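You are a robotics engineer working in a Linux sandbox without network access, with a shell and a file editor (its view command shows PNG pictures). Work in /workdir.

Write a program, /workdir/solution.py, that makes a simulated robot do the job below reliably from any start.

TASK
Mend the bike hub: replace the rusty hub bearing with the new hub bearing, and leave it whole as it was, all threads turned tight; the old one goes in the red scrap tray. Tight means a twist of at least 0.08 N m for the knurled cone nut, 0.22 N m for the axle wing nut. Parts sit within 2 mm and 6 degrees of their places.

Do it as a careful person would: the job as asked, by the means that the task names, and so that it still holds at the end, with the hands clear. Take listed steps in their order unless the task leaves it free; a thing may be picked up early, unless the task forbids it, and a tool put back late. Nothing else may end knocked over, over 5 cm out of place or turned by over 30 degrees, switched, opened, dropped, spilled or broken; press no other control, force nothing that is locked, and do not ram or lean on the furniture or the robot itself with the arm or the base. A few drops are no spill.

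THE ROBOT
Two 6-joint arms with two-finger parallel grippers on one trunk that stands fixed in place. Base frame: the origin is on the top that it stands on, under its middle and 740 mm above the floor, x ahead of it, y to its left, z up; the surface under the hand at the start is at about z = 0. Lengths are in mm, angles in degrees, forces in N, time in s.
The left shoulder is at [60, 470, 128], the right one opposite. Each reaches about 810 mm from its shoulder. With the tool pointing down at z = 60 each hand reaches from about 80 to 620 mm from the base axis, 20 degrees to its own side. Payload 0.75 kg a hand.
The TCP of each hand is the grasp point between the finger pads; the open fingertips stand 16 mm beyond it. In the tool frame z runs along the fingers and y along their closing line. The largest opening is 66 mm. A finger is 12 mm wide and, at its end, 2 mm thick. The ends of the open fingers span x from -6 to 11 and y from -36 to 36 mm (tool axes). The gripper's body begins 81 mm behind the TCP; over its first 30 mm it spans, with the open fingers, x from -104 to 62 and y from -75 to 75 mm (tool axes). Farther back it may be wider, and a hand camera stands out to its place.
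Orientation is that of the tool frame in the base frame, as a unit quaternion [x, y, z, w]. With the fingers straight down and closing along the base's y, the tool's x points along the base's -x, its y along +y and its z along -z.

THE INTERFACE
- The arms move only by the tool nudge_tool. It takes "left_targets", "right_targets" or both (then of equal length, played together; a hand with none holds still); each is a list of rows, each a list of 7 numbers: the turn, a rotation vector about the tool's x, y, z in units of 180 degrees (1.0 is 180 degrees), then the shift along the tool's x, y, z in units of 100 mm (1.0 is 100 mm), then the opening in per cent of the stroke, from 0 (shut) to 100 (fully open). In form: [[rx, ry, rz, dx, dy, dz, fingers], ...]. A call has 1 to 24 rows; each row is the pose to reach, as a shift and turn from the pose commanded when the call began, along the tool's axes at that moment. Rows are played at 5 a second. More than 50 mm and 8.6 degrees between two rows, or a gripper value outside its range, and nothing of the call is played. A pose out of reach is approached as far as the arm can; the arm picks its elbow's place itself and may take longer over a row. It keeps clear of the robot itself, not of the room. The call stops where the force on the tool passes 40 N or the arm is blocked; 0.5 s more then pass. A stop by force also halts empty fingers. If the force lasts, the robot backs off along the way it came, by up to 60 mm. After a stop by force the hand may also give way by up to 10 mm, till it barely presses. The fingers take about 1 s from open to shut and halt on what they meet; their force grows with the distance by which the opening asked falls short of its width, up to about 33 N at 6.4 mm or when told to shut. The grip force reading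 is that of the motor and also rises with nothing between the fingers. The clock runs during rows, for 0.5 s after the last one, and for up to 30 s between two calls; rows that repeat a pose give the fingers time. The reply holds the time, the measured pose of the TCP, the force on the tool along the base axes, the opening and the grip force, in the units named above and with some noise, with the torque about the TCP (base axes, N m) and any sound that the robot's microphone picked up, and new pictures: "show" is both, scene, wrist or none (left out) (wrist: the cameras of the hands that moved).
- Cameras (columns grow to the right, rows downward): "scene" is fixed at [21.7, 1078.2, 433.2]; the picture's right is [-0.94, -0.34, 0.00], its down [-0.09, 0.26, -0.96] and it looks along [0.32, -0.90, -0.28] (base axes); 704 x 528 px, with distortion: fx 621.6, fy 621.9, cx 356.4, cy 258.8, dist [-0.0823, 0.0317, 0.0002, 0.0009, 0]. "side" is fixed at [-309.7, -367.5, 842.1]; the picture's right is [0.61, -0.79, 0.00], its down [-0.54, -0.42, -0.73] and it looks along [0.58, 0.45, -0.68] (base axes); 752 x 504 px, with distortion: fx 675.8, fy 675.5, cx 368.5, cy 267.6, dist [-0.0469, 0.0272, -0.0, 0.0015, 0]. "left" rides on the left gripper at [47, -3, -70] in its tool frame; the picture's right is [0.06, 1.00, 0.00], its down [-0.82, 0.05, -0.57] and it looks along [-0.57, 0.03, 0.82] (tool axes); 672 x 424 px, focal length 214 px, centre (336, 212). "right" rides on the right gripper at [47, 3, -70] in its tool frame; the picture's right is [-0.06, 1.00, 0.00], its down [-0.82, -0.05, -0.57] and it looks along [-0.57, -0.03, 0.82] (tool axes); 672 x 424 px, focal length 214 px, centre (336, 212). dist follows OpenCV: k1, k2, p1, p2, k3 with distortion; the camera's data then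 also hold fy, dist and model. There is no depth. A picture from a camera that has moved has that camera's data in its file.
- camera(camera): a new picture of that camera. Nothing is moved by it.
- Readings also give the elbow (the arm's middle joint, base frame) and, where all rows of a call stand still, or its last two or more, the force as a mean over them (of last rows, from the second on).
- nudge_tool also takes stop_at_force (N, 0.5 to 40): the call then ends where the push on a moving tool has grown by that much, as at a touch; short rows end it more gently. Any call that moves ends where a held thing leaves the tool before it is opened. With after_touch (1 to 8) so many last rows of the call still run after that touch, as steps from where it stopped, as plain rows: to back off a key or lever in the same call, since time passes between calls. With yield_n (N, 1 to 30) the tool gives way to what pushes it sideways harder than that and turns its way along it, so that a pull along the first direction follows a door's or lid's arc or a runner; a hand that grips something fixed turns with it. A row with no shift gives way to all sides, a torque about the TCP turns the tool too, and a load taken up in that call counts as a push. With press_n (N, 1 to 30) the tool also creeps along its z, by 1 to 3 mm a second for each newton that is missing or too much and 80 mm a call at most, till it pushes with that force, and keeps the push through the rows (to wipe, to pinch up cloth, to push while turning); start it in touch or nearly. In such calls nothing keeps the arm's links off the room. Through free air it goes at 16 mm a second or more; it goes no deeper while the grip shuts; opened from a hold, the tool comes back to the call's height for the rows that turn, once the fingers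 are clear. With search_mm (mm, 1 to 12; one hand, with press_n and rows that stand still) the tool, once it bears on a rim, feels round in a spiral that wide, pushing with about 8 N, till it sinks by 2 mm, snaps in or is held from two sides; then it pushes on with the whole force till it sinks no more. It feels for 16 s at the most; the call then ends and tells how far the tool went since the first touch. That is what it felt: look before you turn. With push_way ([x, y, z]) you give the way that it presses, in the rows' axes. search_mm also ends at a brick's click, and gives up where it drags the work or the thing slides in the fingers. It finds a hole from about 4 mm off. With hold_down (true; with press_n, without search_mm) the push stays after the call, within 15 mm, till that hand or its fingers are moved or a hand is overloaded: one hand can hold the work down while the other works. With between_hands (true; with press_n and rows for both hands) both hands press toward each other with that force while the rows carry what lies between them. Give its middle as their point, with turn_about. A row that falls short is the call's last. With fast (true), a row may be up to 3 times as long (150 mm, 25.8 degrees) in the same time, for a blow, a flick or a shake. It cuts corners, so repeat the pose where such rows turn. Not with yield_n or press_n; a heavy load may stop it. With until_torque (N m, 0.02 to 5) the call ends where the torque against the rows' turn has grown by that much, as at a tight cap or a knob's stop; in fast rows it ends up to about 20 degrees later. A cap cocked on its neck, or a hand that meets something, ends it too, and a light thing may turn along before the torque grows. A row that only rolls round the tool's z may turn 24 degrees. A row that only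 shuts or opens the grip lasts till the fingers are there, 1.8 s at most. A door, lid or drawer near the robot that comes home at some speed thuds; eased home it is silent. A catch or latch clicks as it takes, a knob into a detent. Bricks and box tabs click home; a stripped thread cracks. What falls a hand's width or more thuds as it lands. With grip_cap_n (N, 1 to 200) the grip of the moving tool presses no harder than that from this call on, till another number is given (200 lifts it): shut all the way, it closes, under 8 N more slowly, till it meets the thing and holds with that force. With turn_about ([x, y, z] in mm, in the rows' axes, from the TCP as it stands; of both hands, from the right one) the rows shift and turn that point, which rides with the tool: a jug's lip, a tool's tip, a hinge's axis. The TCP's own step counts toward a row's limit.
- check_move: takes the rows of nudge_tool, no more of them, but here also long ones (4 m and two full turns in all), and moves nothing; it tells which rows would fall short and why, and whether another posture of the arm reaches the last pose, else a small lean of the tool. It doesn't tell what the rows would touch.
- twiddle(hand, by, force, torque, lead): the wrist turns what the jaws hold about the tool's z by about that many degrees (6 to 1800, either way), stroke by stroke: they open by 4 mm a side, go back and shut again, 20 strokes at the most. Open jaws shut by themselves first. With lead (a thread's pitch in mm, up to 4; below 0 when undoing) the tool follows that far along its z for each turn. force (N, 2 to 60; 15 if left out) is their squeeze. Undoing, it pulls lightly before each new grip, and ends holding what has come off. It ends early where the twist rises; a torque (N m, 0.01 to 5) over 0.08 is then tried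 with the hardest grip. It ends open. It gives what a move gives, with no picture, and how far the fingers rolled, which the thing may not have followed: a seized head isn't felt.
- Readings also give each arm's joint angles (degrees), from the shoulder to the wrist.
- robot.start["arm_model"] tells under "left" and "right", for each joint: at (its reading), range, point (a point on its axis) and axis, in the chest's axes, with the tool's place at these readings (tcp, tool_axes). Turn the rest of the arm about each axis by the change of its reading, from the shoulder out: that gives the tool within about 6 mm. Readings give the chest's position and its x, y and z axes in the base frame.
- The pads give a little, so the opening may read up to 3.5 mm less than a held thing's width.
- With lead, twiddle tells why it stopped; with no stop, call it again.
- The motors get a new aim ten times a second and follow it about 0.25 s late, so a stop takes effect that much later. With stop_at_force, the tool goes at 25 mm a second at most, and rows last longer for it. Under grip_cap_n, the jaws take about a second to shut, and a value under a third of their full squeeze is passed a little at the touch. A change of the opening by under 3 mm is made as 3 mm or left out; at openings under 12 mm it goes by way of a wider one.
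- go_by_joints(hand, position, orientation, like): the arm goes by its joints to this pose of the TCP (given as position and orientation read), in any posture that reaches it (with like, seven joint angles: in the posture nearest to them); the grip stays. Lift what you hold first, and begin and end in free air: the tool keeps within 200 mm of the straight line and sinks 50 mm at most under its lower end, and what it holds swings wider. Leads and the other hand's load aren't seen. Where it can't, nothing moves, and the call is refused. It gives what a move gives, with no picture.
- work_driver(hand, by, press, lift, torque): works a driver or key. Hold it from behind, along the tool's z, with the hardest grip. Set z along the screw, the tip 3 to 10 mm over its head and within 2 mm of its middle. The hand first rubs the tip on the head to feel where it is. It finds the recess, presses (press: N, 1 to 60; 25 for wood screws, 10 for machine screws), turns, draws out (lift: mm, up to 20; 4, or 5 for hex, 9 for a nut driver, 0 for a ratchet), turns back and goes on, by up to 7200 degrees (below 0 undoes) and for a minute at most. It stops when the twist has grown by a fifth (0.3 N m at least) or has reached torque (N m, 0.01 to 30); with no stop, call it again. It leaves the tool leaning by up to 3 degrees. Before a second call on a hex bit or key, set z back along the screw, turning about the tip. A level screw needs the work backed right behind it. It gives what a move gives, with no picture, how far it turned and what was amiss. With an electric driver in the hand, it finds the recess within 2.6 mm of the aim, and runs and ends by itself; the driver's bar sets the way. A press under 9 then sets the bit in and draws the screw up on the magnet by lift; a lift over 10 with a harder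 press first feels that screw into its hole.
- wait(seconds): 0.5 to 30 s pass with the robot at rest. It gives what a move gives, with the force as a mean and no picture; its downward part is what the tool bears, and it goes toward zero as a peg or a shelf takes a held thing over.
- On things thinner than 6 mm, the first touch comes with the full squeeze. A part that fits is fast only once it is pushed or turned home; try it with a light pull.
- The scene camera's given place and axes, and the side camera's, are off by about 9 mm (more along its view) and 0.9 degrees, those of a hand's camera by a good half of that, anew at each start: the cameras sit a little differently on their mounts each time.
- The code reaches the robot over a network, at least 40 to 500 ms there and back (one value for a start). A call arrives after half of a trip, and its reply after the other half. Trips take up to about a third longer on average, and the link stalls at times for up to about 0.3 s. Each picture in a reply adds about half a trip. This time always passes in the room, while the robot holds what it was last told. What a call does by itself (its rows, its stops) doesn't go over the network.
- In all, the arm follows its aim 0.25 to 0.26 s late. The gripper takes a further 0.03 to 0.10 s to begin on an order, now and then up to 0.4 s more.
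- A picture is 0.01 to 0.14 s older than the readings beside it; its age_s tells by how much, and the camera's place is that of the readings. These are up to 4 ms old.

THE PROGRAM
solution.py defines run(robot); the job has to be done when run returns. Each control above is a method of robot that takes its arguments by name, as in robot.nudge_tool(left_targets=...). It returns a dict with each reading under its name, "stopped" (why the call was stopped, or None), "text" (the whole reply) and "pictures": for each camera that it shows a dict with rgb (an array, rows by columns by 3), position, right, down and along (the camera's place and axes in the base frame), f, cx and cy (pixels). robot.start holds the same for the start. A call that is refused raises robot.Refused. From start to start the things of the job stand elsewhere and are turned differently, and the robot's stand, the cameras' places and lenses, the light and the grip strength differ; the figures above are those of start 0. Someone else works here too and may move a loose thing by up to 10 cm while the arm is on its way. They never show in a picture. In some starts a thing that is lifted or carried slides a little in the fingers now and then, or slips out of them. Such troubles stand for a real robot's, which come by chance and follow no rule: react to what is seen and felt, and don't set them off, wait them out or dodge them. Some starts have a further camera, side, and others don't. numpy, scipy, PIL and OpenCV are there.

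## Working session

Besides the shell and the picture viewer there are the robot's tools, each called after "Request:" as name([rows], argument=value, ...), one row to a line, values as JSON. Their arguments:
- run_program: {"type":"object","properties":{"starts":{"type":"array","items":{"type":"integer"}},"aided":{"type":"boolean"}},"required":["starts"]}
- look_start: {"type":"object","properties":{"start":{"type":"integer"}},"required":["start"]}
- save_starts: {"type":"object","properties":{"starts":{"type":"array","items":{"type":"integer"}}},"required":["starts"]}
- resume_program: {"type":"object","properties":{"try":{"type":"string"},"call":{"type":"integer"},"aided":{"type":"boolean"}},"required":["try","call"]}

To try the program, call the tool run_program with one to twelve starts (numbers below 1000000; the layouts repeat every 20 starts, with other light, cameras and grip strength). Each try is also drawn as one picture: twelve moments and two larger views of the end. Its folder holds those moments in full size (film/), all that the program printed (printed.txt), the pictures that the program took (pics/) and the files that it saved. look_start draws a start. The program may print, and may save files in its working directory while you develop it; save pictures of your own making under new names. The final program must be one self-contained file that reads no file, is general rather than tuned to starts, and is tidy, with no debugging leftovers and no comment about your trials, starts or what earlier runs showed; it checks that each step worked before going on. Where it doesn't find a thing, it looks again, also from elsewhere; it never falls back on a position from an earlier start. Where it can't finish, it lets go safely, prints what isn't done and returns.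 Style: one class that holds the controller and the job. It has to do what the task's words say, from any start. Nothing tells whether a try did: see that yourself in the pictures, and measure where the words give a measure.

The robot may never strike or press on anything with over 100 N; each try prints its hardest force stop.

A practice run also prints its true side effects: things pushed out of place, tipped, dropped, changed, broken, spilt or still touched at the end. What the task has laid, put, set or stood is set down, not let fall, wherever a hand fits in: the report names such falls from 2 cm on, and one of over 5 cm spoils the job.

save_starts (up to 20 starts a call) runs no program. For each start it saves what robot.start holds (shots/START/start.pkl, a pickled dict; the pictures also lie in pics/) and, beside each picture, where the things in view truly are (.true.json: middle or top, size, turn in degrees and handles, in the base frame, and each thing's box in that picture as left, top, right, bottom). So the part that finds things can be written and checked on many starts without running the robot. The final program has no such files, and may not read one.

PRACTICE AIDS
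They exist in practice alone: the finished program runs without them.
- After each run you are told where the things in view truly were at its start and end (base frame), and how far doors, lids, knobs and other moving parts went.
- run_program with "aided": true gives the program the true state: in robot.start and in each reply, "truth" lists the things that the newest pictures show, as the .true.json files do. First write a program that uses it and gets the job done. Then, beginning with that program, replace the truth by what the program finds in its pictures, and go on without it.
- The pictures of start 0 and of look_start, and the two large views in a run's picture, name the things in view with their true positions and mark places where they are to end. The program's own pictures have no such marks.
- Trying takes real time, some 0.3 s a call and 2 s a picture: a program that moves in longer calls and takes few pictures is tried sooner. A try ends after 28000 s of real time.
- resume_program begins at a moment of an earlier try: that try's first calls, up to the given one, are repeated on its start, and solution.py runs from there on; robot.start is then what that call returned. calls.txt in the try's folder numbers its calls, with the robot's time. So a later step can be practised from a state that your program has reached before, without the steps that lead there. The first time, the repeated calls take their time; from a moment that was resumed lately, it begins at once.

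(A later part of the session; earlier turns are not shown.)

```bash
cd /workdir; sed -n 1,520p dev/job.py
```

```text
"""Replaces the bearing of a bike hub that stands upright on its axle.

The left arm does all the work. Its hand camera fits edge models of the parts to find them and, with a
Kalman filter, to calibrate the arm at the hub. Lengths are in mm, angles in degrees.
"""
import re
from types import SimpleNamespace

import cv2
import numpy as np
from scipy import ndimage
from scipy.spatial.transform import Rotation

# ---------------------------------------------------------------- rigid motions

UP = np.array([0.0, 0.0, 1.0])
FINGERS_DOWN = np.diag([-1.0, 1.0, -1.0])


def rot(vector):
    return cv2.Rodrigues(np.asarray(vector, float))[0]


def rotvec(matrix):
    return Rotation.from_matrix(matrix[:3, :3]).as_rotvec()


def pose(place=(0, 0, 0), turn=None):
    frame = np.eye(4)
    frame[:3, 3] = place
    if turn is not None:
        frame[:3, :3] = turn
    return frame


def inverse(frame):
    return pose(-frame[:3, :3].T @ frame[:3, 3], frame[:3, :3].T)


def apply(frame, points):
    return np.asarray(points, float) @ frame[:3, :3].T + frame[:3, 3]


def nudge(step):
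    """A small motion: a shift and a rotation vector."""
    return pose(step[:3], rot(np.radians(step[3:6])))


def step_of(frame):
    return np.r_[frame[:3, 3], np.degrees(rotvec(frame))]


def miss_of(frame, target):
    return np.r_[target[:3, 3] - frame[:3, 3], np.degrees(rotvec(target[:3, :3] @ frame[:3, :3].T))]


def spin(degrees):
    return rot(UP * np.radians(degrees))


def upright(x=0.0, y=0.0, z=0.0, turn=0.0):
    return pose((x, y, z), spin(turn))


def raised(frame, by):
    return pose(frame[:3, 3] + UP * by, frame[:3, :3])


def hand_turn(heading, tilt=0.0):
    """Fingers down, then swung by `tilt` toward `heading`; the camera looks along `heading`."""
    return spin(heading) @ rot([0, -np.radians(tilt), 0]) @ FINGERS_DOWN


def turn_of(frame):
    """The turn of a part, or the heading of the hand."""
    return np.degrees(np.arctan2(-frame[0, 1], frame[1, 1]))


def tilt_of(frame):
    return np.degrees(np.arccos(min(abs(frame[2, 2]), 1)))


def lean_of(frame):
    """How far a part is from standing upright."""
    return np.degrees(np.arccos(np.clip(frame[2, 2], -1, 1)))


def wrap(angle, period=360.0):
    return (angle + period / 2) % period - period / 2


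def unit(vectors):
    return vectors / (np.linalg.norm(vectors, axis=-1, keepdims=True) + 1e-12)


def lattice(*ranges):
    return np.stack(np.meshgrid(*ranges, indexing="ij"), -1).reshape(-1, len(ranges))


def around(reach, step):
    return np.arange(-int(reach / step), int(reach / step) + 1) * float(step)


def flat_grid(reach, step):
    return lattice(around(reach, step), around(reach, step), [0])


# ---------------------------------------------------------------- shapes

def polar(radius, degrees, height):
    angle = np.radians(degrees)
    return np.stack(np.broadcast_arrays(radius * np.cos(angle), radius * np.sin(angle), height), -1)


def ring(radius, count=48, centre=(0, 0)):
    return polar(radius, np.arange(count) * 360 / count, 0)[:, :2] + centre


def oblong(half_x, half_y, centre=(0, 0)):
    return np.array([[1, 1], [-1, 1], [-1, -1], [1, -1]]) * [half_x, half_y] + np.array(centre, float)


def toothed(count, root, tip, root_share, tip_share):
    share = np.tile([-root_share, -tip_share, tip_share, root_share], count)
    return polar(np.tile([root, tip, tip, root], count), (np.repeat(np.arange(count), 4) + share) * 360 / count, 0)[:, :2]


def along_outline(outline, pieces, phase):
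    side = np.roll(outline, -1, 0) - outline
    share = (np.arange(pieces) + phase) / pieces
    points = outline[:, None] + side[:, None] * share[:, None]
    return points.reshape(-1, outline.shape[1]), np.repeat(side, pieces, 0)


def solid(outline, low, high, edges="", pieces=1, taper=1.0, bore=0.0):
    """An upright prism or cone. `edges` names those that show: t top, f far top, b near bottom,
    s sides, h bore."""
    centre = outline.mean(0)
    dense = along_outline(outline, max(1, 256 // len(outline)), 0)[0] - centre
    angle = np.arctan2(dense[:, 1], dense[:, 0])
    order = np.argsort(angle)
    corners = np.vstack([np.insert(outline, 2, low, 1), np.insert(centre + (outline - centre) * taper, 2, high, 1)])
    return dict(outline=outline, low=low, high=high, edges=edges, pieces=pieces, taper=taper, bore=bore,
                centre=centre, angle=angle[order], reach=np.hypot(*dense[order].T), corners=corners)


def lumps_of(shape):
    """The corners of each of a shape's bodies."""
    return [body["corners"] for body in shape if "corners" in body]


def wire(corners, pieces, closed=True):
    """Edges without a body, through points in space."""
    points, sides = along_outline(np.array(corners, float), pieces, 0.5)
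    count = len(points) if closed else -pieces
    return dict(points=points[:count], sides=sides[:count])


def moved(shape, turn, height):
    """The shape turned about its axis and raised."""
    frame = upright(0, 0, height, turn)
    return [dict(points=apply(frame, body["points"]), sides=body["sides"] @ frame[:3, :3].T) if "points" in body else
            solid(body["outline"] @ frame[:2, :2].T, body["low"] + height, body["high"] + height,
                  body["edges"], body["pieces"], body["taper"], body["bore"]) for body in shape]


def body_edges(body, eye):
    """Points on the edges of a body, their directions and whether they face the eye."""
    if "points" in body:
        return [(body["points"], body["sides"], np.ones(len(body["points"]), bool))]
    found = []
    centre, low, high = body["centre"], body["low"], body["high"]
    radius = body["reach"].max()
    slope = radius * (body["taper"] - 1) / (high - low)
    for kind in body["edges"]:
        if kind == "s":
            away, count = eye[:2] - centre, body["pieces"] * 4
            half = np.arccos(np.clip((radius + slope * (eye[2] - low)) / (np.hypot(*away) + 1e-9), -1, 1))
            height = low + (high - low) * (np.arange(count) + 0.5) / count
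            for angle in np.degrees(np.arctan2(away[1], away[0]) + np.array([half, -half])):
                points = polar(radius + slope * (height - low), angle, height) + [*centre, 0]
                found.append((points, np.tile(polar(slope, angle, 1), (count, 1)), np.full(count, half > 0.2)))
            continue
        height = low if kind == "b" else high
        outline = centre + (body["outline"] - centre) * (1 if kind == "b" else body["taper"])
        if kind == "h":
            outline = ring(body["bore"], 32)
        points, sides = along_outline(outline, body["pieces"] if len(outline) not in (32, 48) else 1, 0.5)
        facing = ((eye[:2] - points) * unit(sides[:, ::-1] * [1, -1])).sum(1) > slope * (eye[2] - height)
        shown = {"b": facing, "f": ~facing}.get(kind, np.ones(len(points), bool))
        found.append((np.c_[points, np.full(len(points), height)], np.c_[sides, np.zeros(len(points))], shown))
    return found


def hidden(shape, points, eye, grow=-0.35):
    """Which points the shape hides from the eye; all in the shape's frame."""
    blocked = np.zeros(len(points), bool)
    for body in (body for body in shape if "low" in body):
        low, high = body["low"], body["high"]
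        height = np.linspace(low + 0.05, high - 0.05, int((high - low) / 2) + 2)
        share = (height - points[:, 2:]) / (eye[2] - points[:, 2:] + 1e-9)
        cut = points[:, None, :2] + share[..., None] * (eye[:2] - points[:, None, :2]) - body["centre"]
        radius = np.hypot(cut[..., 0], cut[..., 1])
        reach = np.interp(np.arctan2(cut[..., 1], cut[..., 0]), body["angle"], body["reach"])
        reach = reach * (1 + (body["taper"] - 1) * (height - low) / (high - low))
        walled = (radius > body["bore"] - grow) | (body["bore"] == 0)
        blocked |= ((share > 0) & (share < 1) & (radius < reach + grow) & walled).any(1)
    return blocked


def shape_edges(shape, eye):
    found = [edge for body in shape for edge in body_edges(body, eye)]
    points, sides, shown = (np.concatenate(column) for column in zip(*found))
    points, sides = points[shown], unit(sides[shown])
    shown = ~hidden(shape, points, eye)
    return points[shown], sides[shown]


def finger_edges(gap):
    """The straight outlines of both fingertips in the tool frame."""
    lines = [((8.0, 1.34, 16), (13.5, 13.95, -12), 20), ((7.5, 0, 16), (-1.9, -0.1, 16), 10),
             ((-1.9, -0.1, 16), (-14.9, 3.5, -20), 20)]
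    points, sides = [], []
    for side in (-1, 1):
        for start, end, count in lines:
            way = np.subtract(end, start)
            points.append((start + way * np.linspace(0.12, 0.88, count)[:, None] + [0, gap / 2, 0]) * [1, side, 1])
            sides.append(np.tile(way * [1, side, 1], (count, 1)))
    return np.vstack(points), unit(np.vstack(sides))


def hand_points(gap):
    """Points over the hand in the tool frame: rail, bracket, camera, wrist and fingers."""
    boxes = [(-42, 28, 76, -62, -102), (-106, -40, 25, -92, -140), (30, 64, 16, -64, -98), (-35, 35, 35, -110, -240)]
    points = [lattice(np.linspace(back, front, 5), np.linspace(-side, side, side // 9 + 2), np.linspace(near, far, 3))
              for back, front, side, near, far in boxes]
    for z, back, front, thick in ((16, -3, 9, 3), (2, -8, 11, 9), (-12, -13, 14, 15), (-30, -21, 18, 24), (-48, -29, 22, 34)):
        points.append(lattice((back, front), np.outer((-1, 1), (gap / 2, gap / 2 + thick)).ravel(), (z,)))
    return np.vstack(points)


# ---------------------------------------------------------------- the hub

AXLE_TIP, JOURNAL_TOP = 165.0, 138.0
FOOT = [solid(oblong(35, 54.8), 0, 8, "fb", 20), solid(oblong(19.8, 27.3), 8, 33.3),
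        *(solid(ring(6.3, 6, centre), 8, 12.8, "t", 2) for centre in oblong(23, 43))]
AXLE = [solid(ring(4.7), 55, 128, "s", 4), solid(ring(5), 128, 138), solid(ring(3.7), 138, 163.5, "s", 3),
        solid(ring(3.7), 163.5, AXLE_TIP, "f", taper=0.8)]
STAND = FOOT + [solid(ring(8.8), 33.3, 55)] + AXLE
PLATE_PAINT = [wire(np.c_[oblong(*half), [8] * 4], 8) for half in ((32, 52), (13, 38), (28, 32))]
CONE_PAINT = [wire(polar(radius, np.arange(0, 360, 15), height), 1) for radius, height in ((17.5, 131.3), (13, 144))]
SHELL = [solid(ring(19), 0, 5), solid(ring(28.2), 5, 8.1, "t"), solid(ring(14), 8.1, 49.6),
         solid(ring(28.2), 49.6, 52.65, "t"), solid(ring(19), 52.65, 60), solid(ring(14.15), 60, 72, "th", bore=5.4)]
RIBS = [wire(polar(np.array([14.2, 16, 16]), middle + end, np.array([71.5, 71.5, 61])), 4, closed=False)
        for middle in (90, 210, 330) for end in (-37, 37)]
SPROCKET = [solid(toothed(16, 29.06, 34.45, 0.34, 0.05), 0, 3.5, "fb", 2, bore=17.13),
            solid(ring(21.8), 3.5, 12, "th", bore=17.13)]
LUGS = [wire(polar(np.array([17.2, 14.6, 14.6, 17.2]), middle + np.array([-11, -13, 13, 11]), 12), 4, closed=False)
        for middle in (30, 150, 270)]
WING_BODY = solid(ring(8.63), 0, 10.3, "th", taper=0.915, bore=4.15)
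WINGS = [body for side in (-1, 1) for body in (
    wire(np.array([(7.4, 2.2, 10.3), (17.85, 2.2, 19), (17.85, -2.2, 19), (7.4, -2.2, 10.3)]) * [side, 1, 1], 5),
    solid(oblong(2.5, 2.2, (side * 10.5, 0)), 3, 10.8), solid(oblong(5, 2.2, (side * 18, 0)), 8, 15))]


WING_LUMPS = [np.array([(x * side, y, z) for x, z in ((5, 8.3), (17.85, 19), (23, 12.9), (8, 0.4)) for y in (-2.2, 2.2)])
              for side in (-1, 1)]


def part(**figures):
    """A part of the hub.

    seat: its height on the axle; rest: where it is let go there; shoulders: heights at which it may catch on its
    way down. tip: height of the fingertips over its bottom; width, opening: finger gap on it and round it;
    grips: first and step of the headings that suit it; pinch: height, offset and width of the grip that turns it
    over. paint: colour, radius and height of a ring on its top. shape, plain, lumps: its edge model with and
    without what depends on its turn, and its convex pieces; turn_steps: spans and steps in which its turn is
    sought. Nuts have a pitch, the height at which the thread takes, the hand's stroke and a twist to tighten with.
    """
    plain = figures.get("plain", figures["shape"])
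    usual = dict(rest=figures["seat"], shoulders=(AXLE_TIP,), grips=(0, 15), plain=plain, lumps=lumps_of(plain),
                 turn_steps=(), leans=(0, 90), two_faced=False, winged=False, dark=False, pitch=0.0, entry=0.0, middle=UP * figures["height"] / 2)
    return SimpleNamespace(**(usual | figures))


PARTS = dict(
    old=part(label="rusty bearing", seat=55, radius=14.3, height=9, bore=5.2, two_faced=True,
             tip=-5.0, width=28.2, opening=46, pinch=(4.5, 0, 28.2), paint=("rust", 12, 9),
             shape=[solid(ring(14.3), 0, 9, "bsfh", bore=5.2)]),
    new=part(label="new bearing", seat=55, rest=136, radius=14.3, height=9, bore=5, two_faced=True,
             tip=1.5, width=28.2, opening=44, pinch=(4.5, 0, 28.2), paint=("blue", 10.1, 9),
             shape=[solid(ring(14.3), 0, 8.9, bore=5), solid(ring(11.95), 8.9, 9, "th", bore=8.23)]),
    shell=part(label="hub shell", seat=57, radius=28.2, height=72, bore=5.4,
               tip=63.2, width=33.2, opening=50, grips=(30, 60), pinch=(1, 0, 40), leans=(0, 90, 180), paint=("grey", 10, 72),
               shape=SHELL + RIBS, plain=SHELL, turn_steps=((120, 3),)),
    sprocket=part(label="sprocket", seat=117, shoulders=(129,), radius=34.5, height=12, bore=17, leans=(0, 180), dark=True,
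                  tip=4.8, width=41.8, opening=58, pinch=(3.5, 24.5, 20), paint=("grey", 19.5, 12),
                  shape=SPROCKET + LUGS, plain=[solid(ring(34.5), 0, 3.5, bore=17.13), solid(ring(21.8), 3.5, 12, bore=17.13)],
                  lumps=lumps_of([solid(ring(32), 0, 3.5), SPROCKET[1]]), turn_steps=((22.5, 2.5), (360, 22.5))),
    cone=part(label="cone nut", seat=129, shoulders=(AXLE_TIP, 138), radius=19.7, height=15, bore=5.1, leans=(0, 111, 180),
              tip=4.8, width=28.8, opening=44, pinch=(2.5, 0, 38.5), paint=("gold", 10, 15),
              shape=[solid(ring(19.72), 0, 2.2, "fb"), solid(ring(14.85), 2.2, 15, "th", bore=5.14)],
              pitch=1.0, entry=135, stroke=320, twist=0.24),
    spacer=part(label="spacer", seat=144, radius=10.8, height=12, bore=4.5, two_faced=True, dark=True,
                tip=2.5, width=20.4, opening=38, pinch=(6, 0, 20.4), paint=("grey", 7.8, 12),
                shape=[solid(ring(10.75), 0, 12, "bsf", bore=4.5)]),
    wing=part(label="wing nut", seat=156, radius=23, height=19, bore=4.1, leans=(0, 98, 120, 180), winged=True,
              tip=2.5, width=15.2, opening=60, grips=(0, 180), pinch=(13, 0, 44.5), paint=("grey", 6, 10.3),
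              shape=[WING_BODY] + WINGS, plain=[WING_BODY], lumps=[WING_BODY["corners"]] + WING_LUMPS,
              turn_steps=((180, 5),), pitch=1.25, entry=163.6, stroke=180, twist=0.42))
OVER_BEARING = ["shell", "sprocket", "cone", "spacer", "wing"]
TRAY = SimpleNamespace(half=np.array([70, 55]), rim=25, floor=4)

# ---------------------------------------------------------------- pictures


def project(view, points):
    """Pixels of points given in the camera's frame."""
    return points[..., :2] / np.maximum(points[..., 2:], 1e-3) * view.f + view.centre


def sample(view, mask, points):
    """A mask at points given in the camera's frame; what is out of sight counts as unset."""
    column, row = np.moveaxis(np.clip(project(view, points) + 0.5, 0, np.array(mask.shape[::-1]) - 1).astype(int), -1, 0)
    return (mask * view.clear)[row, column] * (points[..., 2] > 10)


def colour_masks(rgb):
    """Sorts the pixels by their colour, measured against that of the green table; "light" is their log brightness."""
    level = np.log(cv2.GaussianBlur(rgb.astype(np.float32), (0, 0), 0.8) + 6)
    measures = np.dstack([level[..., 1] - level[..., 0], level[..., 1] - level[..., 2], level[..., 1]])
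    green = (measures[..., 0] > 0.08) & (measures[..., 1] > 0.2)
    over_red, over_blue, light = np.moveaxis(measures - (np.median(measures[green], 0) if green.any() else 0), -1, 0)
    table = (over_red > -0.15) & (over_red < 0.2) & (over_blue > -0.17) & (over_blue < 0.3) & (rgb.min(2) < 215)
    return dict(table=table, light=light, glare=~table & ((rgb.max(2) > 230) | (light > 0.45)),
                worn=(over_red > -0.4) & (over_red < 0) & (np.abs(over_blue - 0.05) < 0.17) & (np.abs(light) < 0.4),
                grey=~table & (np.hypot(over_red + 0.26, over_blue + 0.22) < 0.2), blue=over_blue < -0.44,
                gold=(over_red < -0.3) & (over_blue > 0.2), red=(over_red < -0.75) & (over_blue < 0.1),
                rust=(over_red < -0.36) & (over_red > -0.85) & (np.abs(over_blue) < 0.3))


def stress_hue(colours):
    """Relative colours with hue stressed over brightness, so that shadows count little."""
    grey = colours.mean(-1, keepdims=True)
    return (colours - grey) * 2.0 + grey * 0.6


def make_view(picture, joints, gap):
    soft = cv2.GaussianBlur(picture["rgb"].astype(np.float32) + 12, (0, 0), 0.6)
    softer = cv2.GaussianBlur(stress_hue(np.log(soft)), (0, 0), 1.0)
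    return SimpleNamespace(soft=soft, slopes=[cv2.Sobel(softer, -1, 1 - k, k) / 8 for k in (0, 1)],
                           colours=colour_masks(picture["rgb"]), evidence={}, f=picture["f"], joints=joints, gap=gap,
                           centre=np.array([picture["cx"], picture["cy"]]) - 0.5)


def edge_profiles(view, pixels, normals, span, step=0.5):
    """The strength of colour change across each point, for offsets along its normal."""
    offsets = np.arange(-span - step, span + step * 1.5, step)
    colours = 0
    for aside in (-0.8, 0, 0.8):
        at = pixels[:, None] + normals[:, None] * offsets[:, None] + aside * normals[:, None, ::-1] * [-1, 1]
        colours += cv2.remap(view.soft, at.astype(np.float32), None, cv2.INTER_CUBIC, borderMode=cv2.BORDER_REPLICATE)
    colours = stress_hue(colours / colours.mean(1, keepdims=True))
    return offsets[1:-1], np.linalg.norm(colours[:, 2:] - colours[:, :-2], axis=2) / (2 * step)


def edge_pixels(view, frame, points, sides):
    pixels = project(view, apply(frame, points))
    return pixels, unit((project(view, apply(frame, points + sides * 0.1)) - pixels)[:, ::-1] * [1, -1])


def fit_edges(view, outline, frame, cover, guess=None, spans=(4, 3, 2)):
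    """Moves a model onto the edges in a picture.

    The model is expected at `frame` in the camera's frame, with covariance `cover`; `outline(frame)` gives
    its visible edge points and their directions. Returns the step from there, the information gained on
    it and the share of points that lie on an edge.
    """
    step = np.zeros(6) if guess is None else step_of(inverse(frame) @ guess)
    prior, gained = np.linalg.inv(cover), np.zeros((6, 6))
    for span in spans + (None,):
        points, sides = outline(frame @ nudge(step))
        if len(points) < 12:
            return step, gained, 0.0
        pixels, normals = edge_pixels(view, frame @ nudge(step), points, sides)
        offsets, strength = edge_profiles(view, pixels, normals, span or 2)
        if span is None:
            matched = (np.abs(offsets[strength.argmax(1)]) <= 1) & (strength.max(1) > 0.05)
            view.drawn.append((pixels, matched))  # DEV
            return step, gained, matched.mean()
        slopes = np.stack([((project(view, apply(frame @ nudge(step + d), points)) - pixels) * normals).sum(1) * 1e3
                           for d in np.eye(6) * 1e-3], 1)
        appeal = (strength ** 3 / (strength ** 2 + 0.15 ** 2) / (strength.max(1, keepdims=True) + 1e-6)) ** 2
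        move = np.zeros(6)
        for width in np.geomspace(span * 0.6, max(span * 0.2, 0.6), 8):
            weight = appeal * np.exp(-0.5 * ((offsets - (slopes @ move)[:, None]) / width) ** 2)
            total = weight.sum(1) + 1e-9
            trust = total / (total + 0.5) / (width * 1.5) ** 2
            gained = slopes.T @ (slopes * trust[:, None])
            move = np.linalg.solve(gained + prior, slopes.T @ (trust * (weight @ offsets) / total) - prior @ step)
        step = step + move


def best_placing(view, outline, frames, shifts, paint=None):
    """Of all frames and shifts, both in the camera's frame, the pair that puts a model best on the edges.

    `paint` gives a colour and a function from a frame to the points that should have it.
    """
    best, top = frames[0], 0.0
    for frame in frames:
        points, sides = outline(frame)
        if len(points) < 12:
            continue
        normals = edge_pixels(view, frame, points, sides)[1].astype(np.float32)
        at = project(view, apply(frame, points) + shifts[:, None]).astype(np.float32)
        across = sum(cv2.remap(view.slopes[k], at, None, cv2.INTER_LINEAR) * normals[:, k, None] for k in (0, 1))
        score = np.minimum(np.linalg.norm(across, axis=2), 0.15).mean(1)
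        if paint:
            spots = apply(frame, paint[1](frame)[0]) + shifts[:, None]
            score += 0.12 * sample(view, view.colours[paint[0]], spots).sum(1) / max(spots.shape[1], 1)
        if score.max() > top:
            best, top = pose(shifts[score.argmax()]) @ frame, score.max()
    return best


def silhouette(outlines, corner, size):
    """A picture of this corner and size, in which the convex hulls of some sets of pixels are filled."""
    canvas = np.zeros(size[::-1], np.uint8)
    for outline in outlines:
        hull = cv2.convexHull(np.round(np.clip(outline - corner, -2e3, 2e3) * 16).astype(np.int32))
        cv2.fillConvexPoly(canvas, hull, 255, cv2.LINE_8, 4)
    return canvas.astype(np.float32) / 255


def place_silhouette(view, evidence, this, frame, blur, reach):
    """Slides a part's silhouette over the evidence for it. Returns the best score and the shift in pixels."""
    middle = apply(frame, this.middle)
    if middle[2] < 50 or not sample(view, view.clear, middle):
        return 0.0, np.zeros(2)
    outlines = [project(view, apply(frame, lump)) for lump in this.lumps]
    corner = np.vstack(outlines).min(0).astype(int) - int(2.5 * blur)
    size = np.vstack(outlines).max(0).astype(int) + int(2.5 * blur) + 2 - corner
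    ends = [project(view, apply(frame, polar(this.bore, np.arange(0, 360, 20), z))) for z in (0, this.paint[2])]
    body = silhouette(outlines, corner, size) * (1 - silhouette(ends[:1], corner, size) * silhouette(ends[1:], corner, size))
    rim = body - cv2.GaussianBlur(body, (0, 0), blur)
    slack = int(reach * view.f / middle[2]) + 1
    patch = cv2.getRectSubPix(evidence, (size + 2 * slack).tolist(), (corner + (size - 1) / 2).tolist())
    scores = cv2.matchTemplate(patch, 0.75 * rim / np.abs(rim).sum() + 0.25 * body / body.sum(), cv2.TM_CCORR)
    _, best, _, at = cv2.minMaxLoc(scores)
    return best, np.subtract(at, slack)


def turns_at(this, leans, step=20):
    """Turns in which a part leans by these angles, all ways round, about `step` degrees apart."""
    return [spin(heading) @ rot([np.radians(lean), 0, 0]) for lean in leans
            for heading in np.linspace(0, 360, int(360 / step * max(np.sin(np.radians(lean)), this.winged)) + 1, endpoint=False)]


def all_turns(this):
    """Turns that point a part's axis all ways."""
    if this.winged:
        return [turn @ rot([0, np.radians(tip), 0]) for turn in turns_at(this, range(0, 181, 30), 30) for tip in (0, -30, 30)]
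    return turns_at(this, range(0, 91 if this.two_faced else 181, 18))


# ---------------------------------------------------------------- the robot

JOINTS = [0, 1, 3, 4, 5, 6]
SLACK = np.array([0.15, 0.65, 0.35, 0.18, 0.25, 0.15])
ROLL_END = 162.0
SWING = 14.0
RIGHT_HAND_REST = np.array([300.0, -470.0, 325.0])
SURVEY_PLACES = np.array([(160, 160), (170, 320), (300, 40), (150, -20), (320, 200), (250, -150)])
CRUISE_HEIGHT = 197.0

# The filter's state: joint offsets, joint sag, camera mount, arm base, the hub's x, y and turn, and a rest
# that holds only near the present posture.
OFFSET, SAG, MOUNT, BASE, HUB, LOCAL = (slice(*ends) for ends in ((0, 6), (6, 12), (12, 18), (18, 24), (24, 27), (27, 33)))
SPREAD = np.r_[[1.5] * 6, 0.01, 0.3, 0.4, 1, 1, 0.01, 7, 7, 7, 0.6, 0.6, 0.6, 0.1, 0.1, 4, 0.3, 0.3, 0.01,
               20, 20, 4, 0.8, 0.8, 0.8, 0.15, 0.15, 0.15]

# The map of heights over the table: first cell, cell size and cell count along x, y and z.
MAP_START, MAP_STEP, MAP_SIZE = np.array([-140, -400, 0]), np.array([4, 4, 8]), (180, 240, 36)
MAP_CELLS = (lattice(np.arange(MAP_SIZE[0]), np.arange(MAP_SIZE[1])) * MAP_STEP[:2] + MAP_START[:2]).reshape(*MAP_SIZE[:2], 2)
TRUNK = [((0, 0), 46, 85)] + [((-0.5 * (top - 100), 0), 28, top) for top in range(120, 300, 30)]


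class HubMender:
    """Controls the left arm and does the job. A step that fails raises RuntimeError and is tried again."""

    def __init__(self, robot):
        self.robot, self.reply = robot, robot.start
        model, chest = robot.start["arm_model"]["left"], np.array(robot.start["chest position"])
        self.home = np.array(model["at"])[JOINTS]
        self.limits = np.array(model["range"])[JOINTS]
        self.pivots = np.array(model["point"])[JOINTS] + chest
        self.axes = unit(np.array(model["axis"])[JOINTS])
        self.home_tool = pose(model["tcp"] + chest, Rotation.from_matrix(np.transpose(model["tool_axes"])).as_matrix())
        picture = robot.start["pictures"]["left"]
        axes = Rotation.from_matrix(np.transpose([picture[key] for key in ("right", "down", "along")])).as_matrix()
        self.given_mount = inverse(self.read_pose("left")) @ pose(picture["position"], axes)
        self.state, self.cover = np.zeros(len(SPREAD)), np.diag(SPREAD ** 2)
        self.joints = self.filtered_at = self.read_joints()
        self.slack, self.opening = SLACK.copy(), 66.0
        self.resync()
        self.stack = {name: PARTS[name].seat for name in ["old"] + OVER_BEARING}
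        self.turns, self.loose, self.tight = {}, {}, set()
        self.held = self.grasp = self.first_grasp = self.tray = self.heights = self.fixed_rooms = None
        self.width, self.idle_twist, self.failures, self.last_place, self.first_views = 0.0, 0.05, 0, None, []

    # ------------------------------------------------------------ arm model

    def chain(self, joints):
        """The tool's pose as the robot reads it, with each joint's pivot and axis."""
        turn, shift, pivots, axes = np.eye(3), np.zeros(3), [], []
        for pivot, axis, angle in zip(self.pivots, self.axes, np.radians(joints - self.home)):
            pivots.append(turn @ pivot + shift)
            axes.append(turn @ axis)
            local = rot(axes[-1] * angle)
            turn, shift = local @ turn, local @ (shift - pivots[-1]) + pivots[-1]
```

```bash
cd /workdir; sed -n 520,960p dev/job.py
```

```text
            turn, shift = local @ turn, local @ (shift - pivots[-1]) + pivots[-1]
        return pose(shift, turn) @ self.home_tool, np.array(pivots), np.array(axes)

    def jacobian(self, joints):
        tool, pivots, axes = self.chain(joints)
        return np.vstack([np.radians(np.cross(axes, tool[:3, 3] - pivots).T), axes.T])

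    def weight_torques(self, joints):
        tool, pivots, axes = self.chain(joints)
        centres = np.array([(pivots[1] + pivots[2]) / 2, (pivots[2] + pivots[4]) / 2, apply(tool, (-8, 0, -120))])
        weights = np.array([0.8, 0.7, 0.9]) * 9.81e-3 * (np.arange(6)[:, None] <= [1, 2, 5])
        return ((np.cross(centres - pivots[:, None], -UP) * axes[:, None]).sum(2) * weights).sum(1)

    def tool_at(self, joints, state=None):
        """Where the tool truly is at these joint readings."""
        state = self.state if state is None else state
        tool = nudge(state[BASE]) @ self.chain(joints + state[OFFSET] + state[SAG] * self.weight_torques(joints))[0]
        return pose(tool[:3, 3] + state[LOCAL][:3], rot(np.radians(state[LOCAL][3:])) @ tool[:3, :3])

    def mount(self, state=None):
        return self.given_mount @ nudge((self.state if state is None else state)[MOUNT])

    def in_camera(self, view, frame=None, state=None):
        """A frame of the room as the camera of a view sees it."""
        room = inverse(self.tool_at(view.joints, state) @ self.mount(state))
        return room if frame is None else room @ frame

    def solve(self, target, joints):
        joints = np.array(joints, float)
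        for _ in range(30):
            miss = miss_of(self.tool_at(joints), target)
            if np.abs(miss).max() < 0.02:
                inside = (joints > self.limits[:, 0] + 3).all() and (joints < self.limits[:, 1] - 3).all()
                return joints if inside and joints[2] > 23 and abs(joints[3]) < 85 and joints[4] > 12 else None
            change = np.linalg.lstsq(self.jacobian(joints), miss, rcond=None)[0]
            joints += change * min(1, 20 / (np.abs(change).max() + 1e-9))
        return None

    def outward(self, place):
        """The heading from the shoulder to a place; there the wrist is in the middle of its roll."""
        return np.degrees(np.arctan2(*(place[:2] - self.pivots[0][:2])[::-1]))

    def reach(self, target):
        outward = self.outward(target[:3, 3])
        roll = wrap(turn_of(target) - outward)
        for seed in (roll, roll - 360 * np.sign(roll)):
            joints = self.solve(target, [-outward, 10, 70, 0, 70, seed])
            if joints is not None:
                return joints
        return None

    # ------------------------------------------------------------ readings

    def read_pose(self, hand):
        return pose(self.reply[f"{hand}_position"], Rotation.from_quat(self.reply[f"{hand}_orientation"]).as_matrix())

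    def read_joints(self):
        """The joint readings, made finer by the reading of the tool's place."""
        joints = np.array(self.reply["left_joint angles"])[JOINTS]
        slopes = self.jacobian(joints)[:3]
        miss = self.reply["left_position"] - self.chain(joints)[0][:3, 3]
        return joints + slopes.T @ np.linalg.solve(slopes @ slopes.T + 6 * np.eye(3), miss)

    @property
    def tool(self):
        return self.tool_at(self.joints)

    @property
    def gap(self):
        return self.reply["left_finger_gap"]

    @property
    def axle(self):
        return self.state[HUB][:2]

    @property
    def held_height(self):
        return (self.tool @ self.grasp)[2, 3]

    # ------------------------------------------------------------ motion

    def resync(self):
        self.order, self.aimed, self.bias = self.joints.copy(), self.joints.copy(), np.zeros(6)

    def rows(self, orders):
        steps = [step_of(inverse(self.chain(self.order)[0]) @ self.chain(order)[0]) for order in orders]
        return [[*(step[3:] / 180), *(step[:3] / 100), min(self.opening / 66, 1) * 100] for step in steps]

    def play(self, orders, opening=None, free=True, **options):
        """Plays joint orders as rows; in free air, learns each joint's offset and dead band on the way.

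        Returns False where a nut's twist ends the move, or the fingers slide off a part that is still on the axle.
        """
        self.opening = self.opening if opening is None else opening
        fine = [self.order]
        for order in orders:
            step = step_of(inverse(self.chain(fine[-1])[0]) @ self.chain(order)[0])
            rolls = np.abs(order - fine[-1])[:5].max() < 1e-6
            count = int(max(np.linalg.norm(step[:3]) / 44, np.abs(order - fine[-1])[5] / 23 if rolls
                            else np.linalg.norm(step[3:]) / 8)) + 1
            fine += list(np.linspace(fine[-1], order, count + 1)[1:])
        for first in range(1, len(fine), 24):
            piece, expected, way = fine[first:first + 24], self.joints, np.zeros(6)
            self.reply = self.robot.nudge_tool(left_targets=self.rows(piece), **options)
            self.joints, self.order = self.read_joints(), piece[-1]
            stop = self.reply["stopped"] or ""
            short = np.array(re.findall(r"short by ([\d.]+) mm and ([\d.]+) degrees", self.reply["text"]), float)
            if stop or short.size:
                self.resync()
                if "torque" in stop or ("left the tool" in stop and not self.held):
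                    return False
                if stop or short.max() > 8:
                    raise RuntimeError(stop or "the arm fell short")
                free = False
        if free:
            for order in piece:
                dragged = np.clip(expected, order - self.bias - self.slack, order - self.bias + self.slack)
                expected, way = dragged, np.where(np.abs(dragged - expected) > 0.01, np.sign(dragged - expected), way)
            lag = np.clip(expected - self.joints, -0.7, 0.7)
            self.bias = np.clip(self.bias + 0.9 * lag, -2, 2)
            self.slack = np.clip(self.slack + 0.06 * lag * way, SLACK / 2, SLACK * 2)
        return True

    def line(self, target, start, pace=30.0):
        """Joint angles along the straight way from a posture to a pose."""
        first = self.tool_at(start)
        way = miss_of(first, target)
        count = int(max(np.linalg.norm(way[:3]) / pace, np.linalg.norm(way[3:]) / 6)) + 1
        path = [start]
        for step in np.outer(np.arange(1, count + 1) / count, way):
            path.append(self.solve(pose(first[:3, 3] + step[:3], rot(np.radians(step[3:])) @ first[:3, :3]), path[-1]))
            if path[-1] is None:
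                raise RuntimeError("a pose is out of reach")
        return path[1:]

    def follow(self, path, **options):
        """Plays a path, leading each joint by its dead band."""
        ways = np.clip(np.diff([self.aimed] + path, axis=0) / 0.03, -1, 1)
        self.aimed = path[-1]
        orders = [joints + self.bias + self.slack * way for joints, way in zip(path, ways)]
        return self.play(orders + orders[-1:], **options)

    def go(self, target, pace=30.0, **options):
        return self.follow(self.line(target, self.aimed, pace), **options)

    def rise(self, by, pace=15.0):
        self.aimed = self.joints.copy()
        self.follow(self.climb(self.joints, self.tool[2, 3] + by, pace))

    def cruise_height(self):
        """The height of the tool at which it and its load pass over the hub."""
        return CRUISE_HEIGHT + max(18, np.linalg.norm(self.grasp[:3, 3]) if self.held else 0)

    def climb(self, joints, height, pace=30.0):
        """Joint angles straight up from a posture to a height, or as far toward it as the arm reaches."""
        path, frame = [joints], self.tool_at(joints)
        rise = height - frame[2, 3]
        for by in np.linspace(0, rise, int(rise / pace) + 2)[1:] if rise > 4 else ():
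            joints = self.solve(raised(frame, by), path[-1])
            if joints is None:
                break
            path.append(joints)
        return path

    def route(self, target):
        """A path up, across and down to a pose, clear of tall things and of the robot itself; else None."""
        end, choices = self.reach(target), []
        for high in self.cruise_height() + np.array([0, 50, 110]) if end is not None else ():
            up, down = self.climb(self.joints, high), self.climb(end, high)
            dense = [self.chain(joints)[0] for joints in np.linspace(up[-1], down[-1], 9)]
            steps = np.array([miss_of(*pair) for pair in zip(dense, dense[1:])]) / [36, 36, 36, 7.5, 7.5, 7.5]
            count = int(8 * np.linalg.norm(steps.reshape(-1, 3), axis=1).max()) + 1
            for bow in (0, 12, -12):
                way = np.linspace(up[-1], down[-1], count + 1)
                way[:, 0] += bow * np.sin(np.linspace(0, np.pi, count + 1))
                across = [self.climb(joints, high)[-1] for joints in way[1:-1]]
                room = [self.tall_room(joints) for joints in [up[-1], down[-1]] + across]
                choices.append((min(min(room) - min(*room[:2], 25), -3), up[1:] + across + down[::-1]))
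                if choices[-1][0] == -3 and self.allowed(choices[-1][1]):
                    return choices[-1][1]
        tight = sorted((choice for choice in choices if choice[0] < -3), key=lambda choice: -choice[0])
        return next((path for _, path in tight if self.allowed(path)), None)

    def tall_room(self, joints):
        """How far the hand is from the tall things on the table."""
        if self.fixed_rooms is None:
            return np.inf
        points = apply(self.tool_at(joints), hand_points(66))
        return self.room_at(self.fixed_rooms, points[points[:, 2] < MAP_STEP[2] * MAP_SIZE[2]]).min(initial=np.inf)

    def allowed(self, path):
        """Asks the robot whether it would follow a path; only the trunk can be in doubt."""
        if min(np.hypot(*self.tool_at(joints)[:2, 3]) for joints in path) > 190:
            return True
        return "short" not in self.robot.check_move(left_targets=self.rows(path[::-(len(path) // 24 + 1)][::-1]))["text"]

    def travel(self, target, opening=None):
        path = self.route(target)
        if path is None:
            raise RuntimeError("a pose is out of reach")
        self.aimed = self.joints.copy()
        self.follow(path, opening=opening)

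    def look_down_on(self, place, side=0.0, height=250.0):
        """A view of a place on the table, from as nearly above it as the arm reaches; else None."""
        heading = self.outward(place) + side
        for tilt, back in ((0, 0), (15, 85), (25, 150), (35, 220)):
            above = pose(polar(-back, heading, height) + [*place, 0], hand_turn(heading, tilt))
            joints = self.reach(above)
            if joints is not None and self.tall_room(joints) > 10 and self.route(above):
                self.travel(above, None if self.held else 66)
                return self.look()
        return None

    def settle(self, target, within=1.0, height=1.0, tries=6):
        """Creeps onto a pose in single steps, each time with the fewest joints that will do."""
        scale = np.array([within, within, height, 0.8, 0.8, 1.5])
        for attempt in range(tries + 1):
            miss = miss_of(self.tool, target) / scale
            self.aimed = self.joints.copy()
            if max(np.hypot(*miss[:2]), *np.abs(miss[2:])) < 1 + 0.12 * attempt:
                return True
            if attempt == tries:
                return False
            slopes, choices = self.jacobian(self.joints) / scale[:, None], []
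            lead = self.order - self.bias - self.joints
            for chosen in lattice(*[(0, 1)] * 6)[1:]:
                change = np.linalg.lstsq(slopes * chosen, miss, rcond=None)[0] * chosen
                reverses = change * lead < np.abs(change) * self.slack / 2
                doubt = slopes * chosen * np.where(reverses, 0.05 + 0.2 * self.slack, 0.05)
                choices.append((((slopes @ change - miss) ** 2).sum() + (doubt ** 2).sum(), change))
            change = min(choices, key=lambda choice: choice[0])[1]
            eased = np.clip(lead, -0.7 * self.slack, 0.7 * self.slack)
            self.play([self.joints + self.bias + np.where(change != 0, change + self.slack * np.sign(change), eased)])

    def fingers(self, opening):
        self.play([self.order], opening, free=False)

    def let_go(self, opening):
        """Takes the push off and opens the fingers."""
        self.aimed = self.joints.copy()
        self.follow([self.joints], opening=opening, free=False)
        if self.gap < opening - 4:
            self.fingers(opening)
        self.held = None

    def roll(self, angle, rise=0.0, pace=22.5, **options):
        count = max(int(np.ceil(abs(angle) / pace)), 1)
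        change = np.linalg.solve(self.jacobian(self.joints), [0, 0, rise, 0, 0, 0]) * (np.arange(6) < 5)
        self.aimed = self.aimed + change + [0, 0, 0, 0, 0, angle]
        orders = [self.order + [0, 0, 0, 0, 0, angle * (k + 1) / count] for k in range(count)]
        if rise:
            orders = orders[:count // 2] + [order + change for order in [self.order, *orders][count // 2:]]
        return self.play(orders, free=False, **options)

    def clear_right_hand(self):
        hand = self.read_pose("right")
        way = hand[:3, :3].T @ (RIGHT_HAND_REST - hand[:3, 3])
        if np.linalg.norm(way) > 60:
            shifts = np.linspace(0, way, min(int(np.linalg.norm(way) / 40) + 2, 25))[1:]
            self.robot.nudge_tool(right_targets=[[0, 0, 0, *(shift / 100), 100] for shift in shifts])

    # ------------------------------------------------------------ seeing

    def look(self):
        self.play([self.order], free=False, show="wrist")
        kept = np.exp(-np.abs((self.joints - self.filtered_at) / [20, 20, 20, 20, 20, 90]).sum())
        fade = np.ones(len(SPREAD))
        fade[LOCAL] = kept
        self.state, self.cover = self.state * fade, self.cover * np.outer(fade, fade)
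        self.cover[LOCAL, LOCAL] += np.diag(SPREAD[LOCAL] ** 2) * (1.05 - kept ** 2)
        self.filtered_at = self.joints
        return self.last_view()

    def last_view(self):
        """The newest picture, with the pixels that the fingers leave clear."""
        view = make_view(self.reply["pictures"]["left"], self.joints, self.gap)
        covered = np.zeros(view.soft.shape[:2], np.uint8)
        corners = np.array([(8, 1.3, 16), (7.5, 0, 16), (-1.9, 0, 16), (-27, 7, -55), (-27, 40, -55), (19, 27, -40), (17, 5, -40)])
        for side in (-1, 1):
            points = apply(inverse(self.mount()), (corners + [0, view.gap / 2, 0]) * [1, side, 1])
            cv2.fillConvexPoly(covered, cv2.convexHull(np.clip(project(view, points), -5e3, 5e3).astype(np.int32)), 1)
        covered[[0, -1]] = covered[:, [0, -1]] = 1
        view.clear = cv2.dilate(covered, np.ones((7, 7), np.uint8)) == 0
        return view

    def outline(self, view, shape, screens=()):
        """A function from a frame in the camera's to the edges of a shape there that nothing hides."""
        def edges(frame):
            points, sides = shape_edges(shape, inverse(frame)[:3, 3])
            shown = sample(view, view.clear, apply(frame, points))
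            for screen, screen_frame in screens:
                back = inverse(screen_frame)
                shown &= ~hidden(screen, apply(back @ frame, points), back[:3, 3], 1.0)
            return points[shown], sides[shown]
        return edges

    def calibrate(self, view, outline, placed, guess=None, spans=(5, 3, 2)):
        """Updates the filter from a model whose frame in the camera's is placed(state)."""
        frame = placed(self.state)
        slopes = np.stack([step_of(inverse(frame) @ placed(self.state + d)) * 1e3 for d in np.eye(len(SPREAD)) * 1e-3], 1)
        cover = slopes @ self.cover @ slopes.T
        step, gained, share = fit_edges(view, outline, frame, cover, guess, spans)
        self.note("calibrate", step, share)
        if share < 0.6:
            return False
        gain = self.cover @ slopes.T @ np.linalg.inv(cover)
        self.state = self.state + gain @ step
        self.cover = self.cover - gain @ (cover - np.linalg.inv(gained + np.linalg.inv(cover))) @ gain.T
        return True

    def see_fingers(self, view, reach=0):
        edges = finger_edges(view.gap)
        shifts = lattice(around(reach, 1), around(reach, 1), around(reach, 1.5))
        guess = best_placing(view, lambda frame: edges, [inverse(self.mount())], shifts)
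        return self.calibrate(view, lambda frame: edges, lambda state: inverse(self.mount(state)), guess)

    def hub_frame(self, state=None):
        x, y, turn = (self.state if state is None else state)[HUB]
        return upright(x, y, 0, turn)

    def hub_shape(self, without=None):
        shape = list(STAND)
        for name, height in self.stack.items():
            if name != without and not (name in ("old", "new") and "shell" in self.stack):
                known = name in self.turns and name == list(self.stack)[-1]
                shape += moved(PARTS[name].shape if known else PARTS[name].plain,
                               self.turns[name] - self.state[HUB][2] if known else 0, height)
        return shape

    def see_hub(self, view, reach=0, guess=None):
        def placed(state):
            return self.in_camera(view, self.hub_frame(state), state)
        screens = [(PARTS[self.held].shape, inverse(self.mount()) @ self.grasp)] if self.held else []
        outline, frame = self.outline(view, self.hub_shape(), screens), placed(self.state)
        if reach:
            shifts = lattice(around(reach, 1), around(reach, 1), [0]) @ frame[:3, :3].T
            guess = best_placing(view, outline, [frame], shifts)
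        return self.calibrate(view, outline, placed, guess)

    def painted(self, view, name, frame):
        """The share of the part's top that has its colour, of what is in sight."""
        colour, radius, height = PARTS[name].paint
        points = apply(frame, polar(radius, np.arange(0, 360, 15), height))
        return sample(view, view.colours[colour] | view.colours["glare"], points).sum() / max(sample(view, view.clear, points).sum(), 6)

    def match(self, view, name, frame, shifts, spread, screens=()):
        """Seeks a part near a frame of the room, in any turn. Returns how well it fits and its frame."""
        outline, seen = self.outline(view, PARTS[name].shape, screens), self.in_camera(view, frame)
        shifts = shifts @ seen[:3, :3].T
        for span, step in PARTS[name].turn_steps or [(0, 1)]:
            seen = best_placing(view, outline, [seen @ upright(0, 0, 0, turn) for turn in around(span / 2, step)], shifts)
            shifts = np.zeros((1, 3))
        spread = np.array([*spread, 3 if PARTS[name].turn_steps else 0.01])
        step, _, share = fit_edges(view, outline, seen, np.diag(spread ** 2))
        seen = seen @ nudge(step)
        frame = inverse(self.in_camera(view)) @ seen
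        self.note("match", name, frame[:3, 3], turn_of(frame), step, share, self.painted(view, name, seen))
        return share * (self.painted(view, name, seen) > 0.4), upright(*frame[:3, 3], turn_of(frame))

    def see_loose(self, view, name, reach=4, least=0.6):
        """Checks that a part lies where it is believed to, and refines that place."""
        frame = self.loose[name]
        if lean_of(frame) > 0.1:
            fit, frame = self.fit_silhouette([view], name, apply(frame, PARTS[name].middle), [frame[:3, :3]], reach)
            found = fit > 0.2
        else:
            fit, frame = self.match(view, name, frame, flat_grid(reach, 0.8), (2, 2, 1, 0.3, 0.3))
            found = fit > least
        if found:
            self.loose[name] = frame
        return found

    def see_on_axle(self, view, name, low, high):
        """Checks that a part is the top one on the axle, between two heights, and notes its height and turn."""
        shifts = lattice(around(1, 1), around(1, 1), around((high - low) / 2, 1))
        share, frame = self.match(view, name, upright(*self.axle, (low + high) / 2, self.turns.get(name, 0)), shifts,
                                  (1, 1, 2, 0.3, 0.3), [(AXLE, self.in_camera(view, self.hub_frame()))])
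        if share > 0.55:
            self.turns[name] = turn_of(frame)
            return frame[2, 3]
        return None

    def see_held(self, view, name):
        """Measures how the part sits in the fingers; if it is not where it was, seeks it where it may have slid."""
        camera = self.mount()
        outline, frame = self.outline(view, PARTS[name].shape), inverse(camera) @ self.first_grasp
        spin_spread = 3 if PARTS[name].turn_steps else 0.01
        step, _, share = fit_edges(view, outline, frame, np.diag(np.square([1, 1, 0.8, 1, 1, spin_spread])))
        self.note("held", name, (camera @ frame @ nudge(step))[:3, 3], step, share, self.gap)
        if share < 0.72 or np.linalg.norm(step[:3]) > 1.5:
            pad = pose((2, 0, 12))
            frames = [inverse(camera) @ pad @ nudge([0, 0, 0, 0, lean, 0]) @ inverse(pad) @ self.first_grasp for lean in around(24, 4)]
            frames = [frame for frame in frames if inverse(frame)[2, 3] > PARTS[name].height + 14] or [frame]
            slid = best_placing(view, outline, frames, lattice(around(8, 0.8), [0], around(8, 0.8)) @ camera[:3, :3])
            further, _, better = fit_edges(view, outline, slid, np.diag(np.square([1.5, 1.5, 1.5, 1.5, 1.5, spin_spread])))
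            self.note("held wide", (camera @ slid @ nudge(further))[:3, 3], step_of(inverse(frame) @ slid @ nudge(further)), better)
            if better > max(share + 0.14, 0.65):
                frame, step, share = slid, further, better
                self.first_grasp = camera @ frame @ nudge(step)
        if share > 0.5:
            self.grasp = camera @ frame @ nudge(step)
        return share > 0.5

    # ------------------------------------------------------------ finding

    def gold_spots(self, view):
        """Where the cone nut may be: gold patches of its size, with table round them."""
        count, _, stats, centres = cv2.connectedComponentsWithStats(
            cv2.morphologyEx((view.colours["gold"] & view.clear).astype(np.uint8), cv2.MORPH_CLOSE, np.ones((9, 9))))
        camera, spots = inverse(self.in_camera(view)), []
        for (_, _, wide, tall, area), centre in zip(stats[1:], centres[1:]):
            ray = camera[:3, :3] @ [*((centre - view.centre) / view.f), 1]
            depth = (PARTS["cone"].seat + 8 - camera[2, 3]) / min(ray[2], -1e-3)
            spot = camera[:3, 3] + ray * depth
            ground = self.in_camera(view, upright(*spot[:2]))
            table = sample(view, view.colours["table"], apply(ground, polar(90, np.arange(0, 360, 10), 0))).mean()
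            if 25 < max(wide, tall) * depth / view.f < 75 and table > 0.3:
                spots.append((area * table, spot[:2]))
        return [spot for _, spot in sorted(spots, key=lambda found: -found[0])]

    def lock_on_hub(self, view, spot):
        """Finds the nuts and the stand's plate apart, as the camera's lean is still unknown, and then the whole."""
        frame, kept = self.in_camera(view, upright(*spot)), self.state.copy()
        flat = frame[:3, :3].T
        nuts = [body for name in ("cone", "spacer", "wing") for body in moved(PARTS[name].plain, 0, PARTS[name].seat)]
        gold = self.outline(view, CONE_PAINT, [(nuts[1:], frame)])
        top = best_placing(view, self.outline(view, nuts), [frame], flat_grid(18, 1) @ flat, ("gold", gold))
        screens = [(self.hub_shape()[len(STAND):], top)]
        blue = self.outline(view, PLATE_PAINT, screens)
        plate = best_placing(view, self.outline(view, FOOT, screens), [top @ upright(turn=turn) for turn in around(90, 5)],
                             flat_grid(20, 1.6) @ flat, ("blue", blue))
        for colour, points in (("gold", apply(top, gold(frame)[0])), ("blue", apply(plate, blue(plate)[0]))):
            if sample(view, view.colours[colour], points).sum() < max(8, 0.6 * len(points)):
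                return False
        lean = np.cross(UP, unit(apply(inverse(plate) @ top, UP * 140)))
        foot = inverse(self.in_camera(view)) @ plate
        self.state[HUB] = *foot[:2, 3], turn_of(foot)
        if not self.see_hub(view, guess=plate @ pose(turn=rot(lean))):
            self.state = kept
        return self.state is not kept
```

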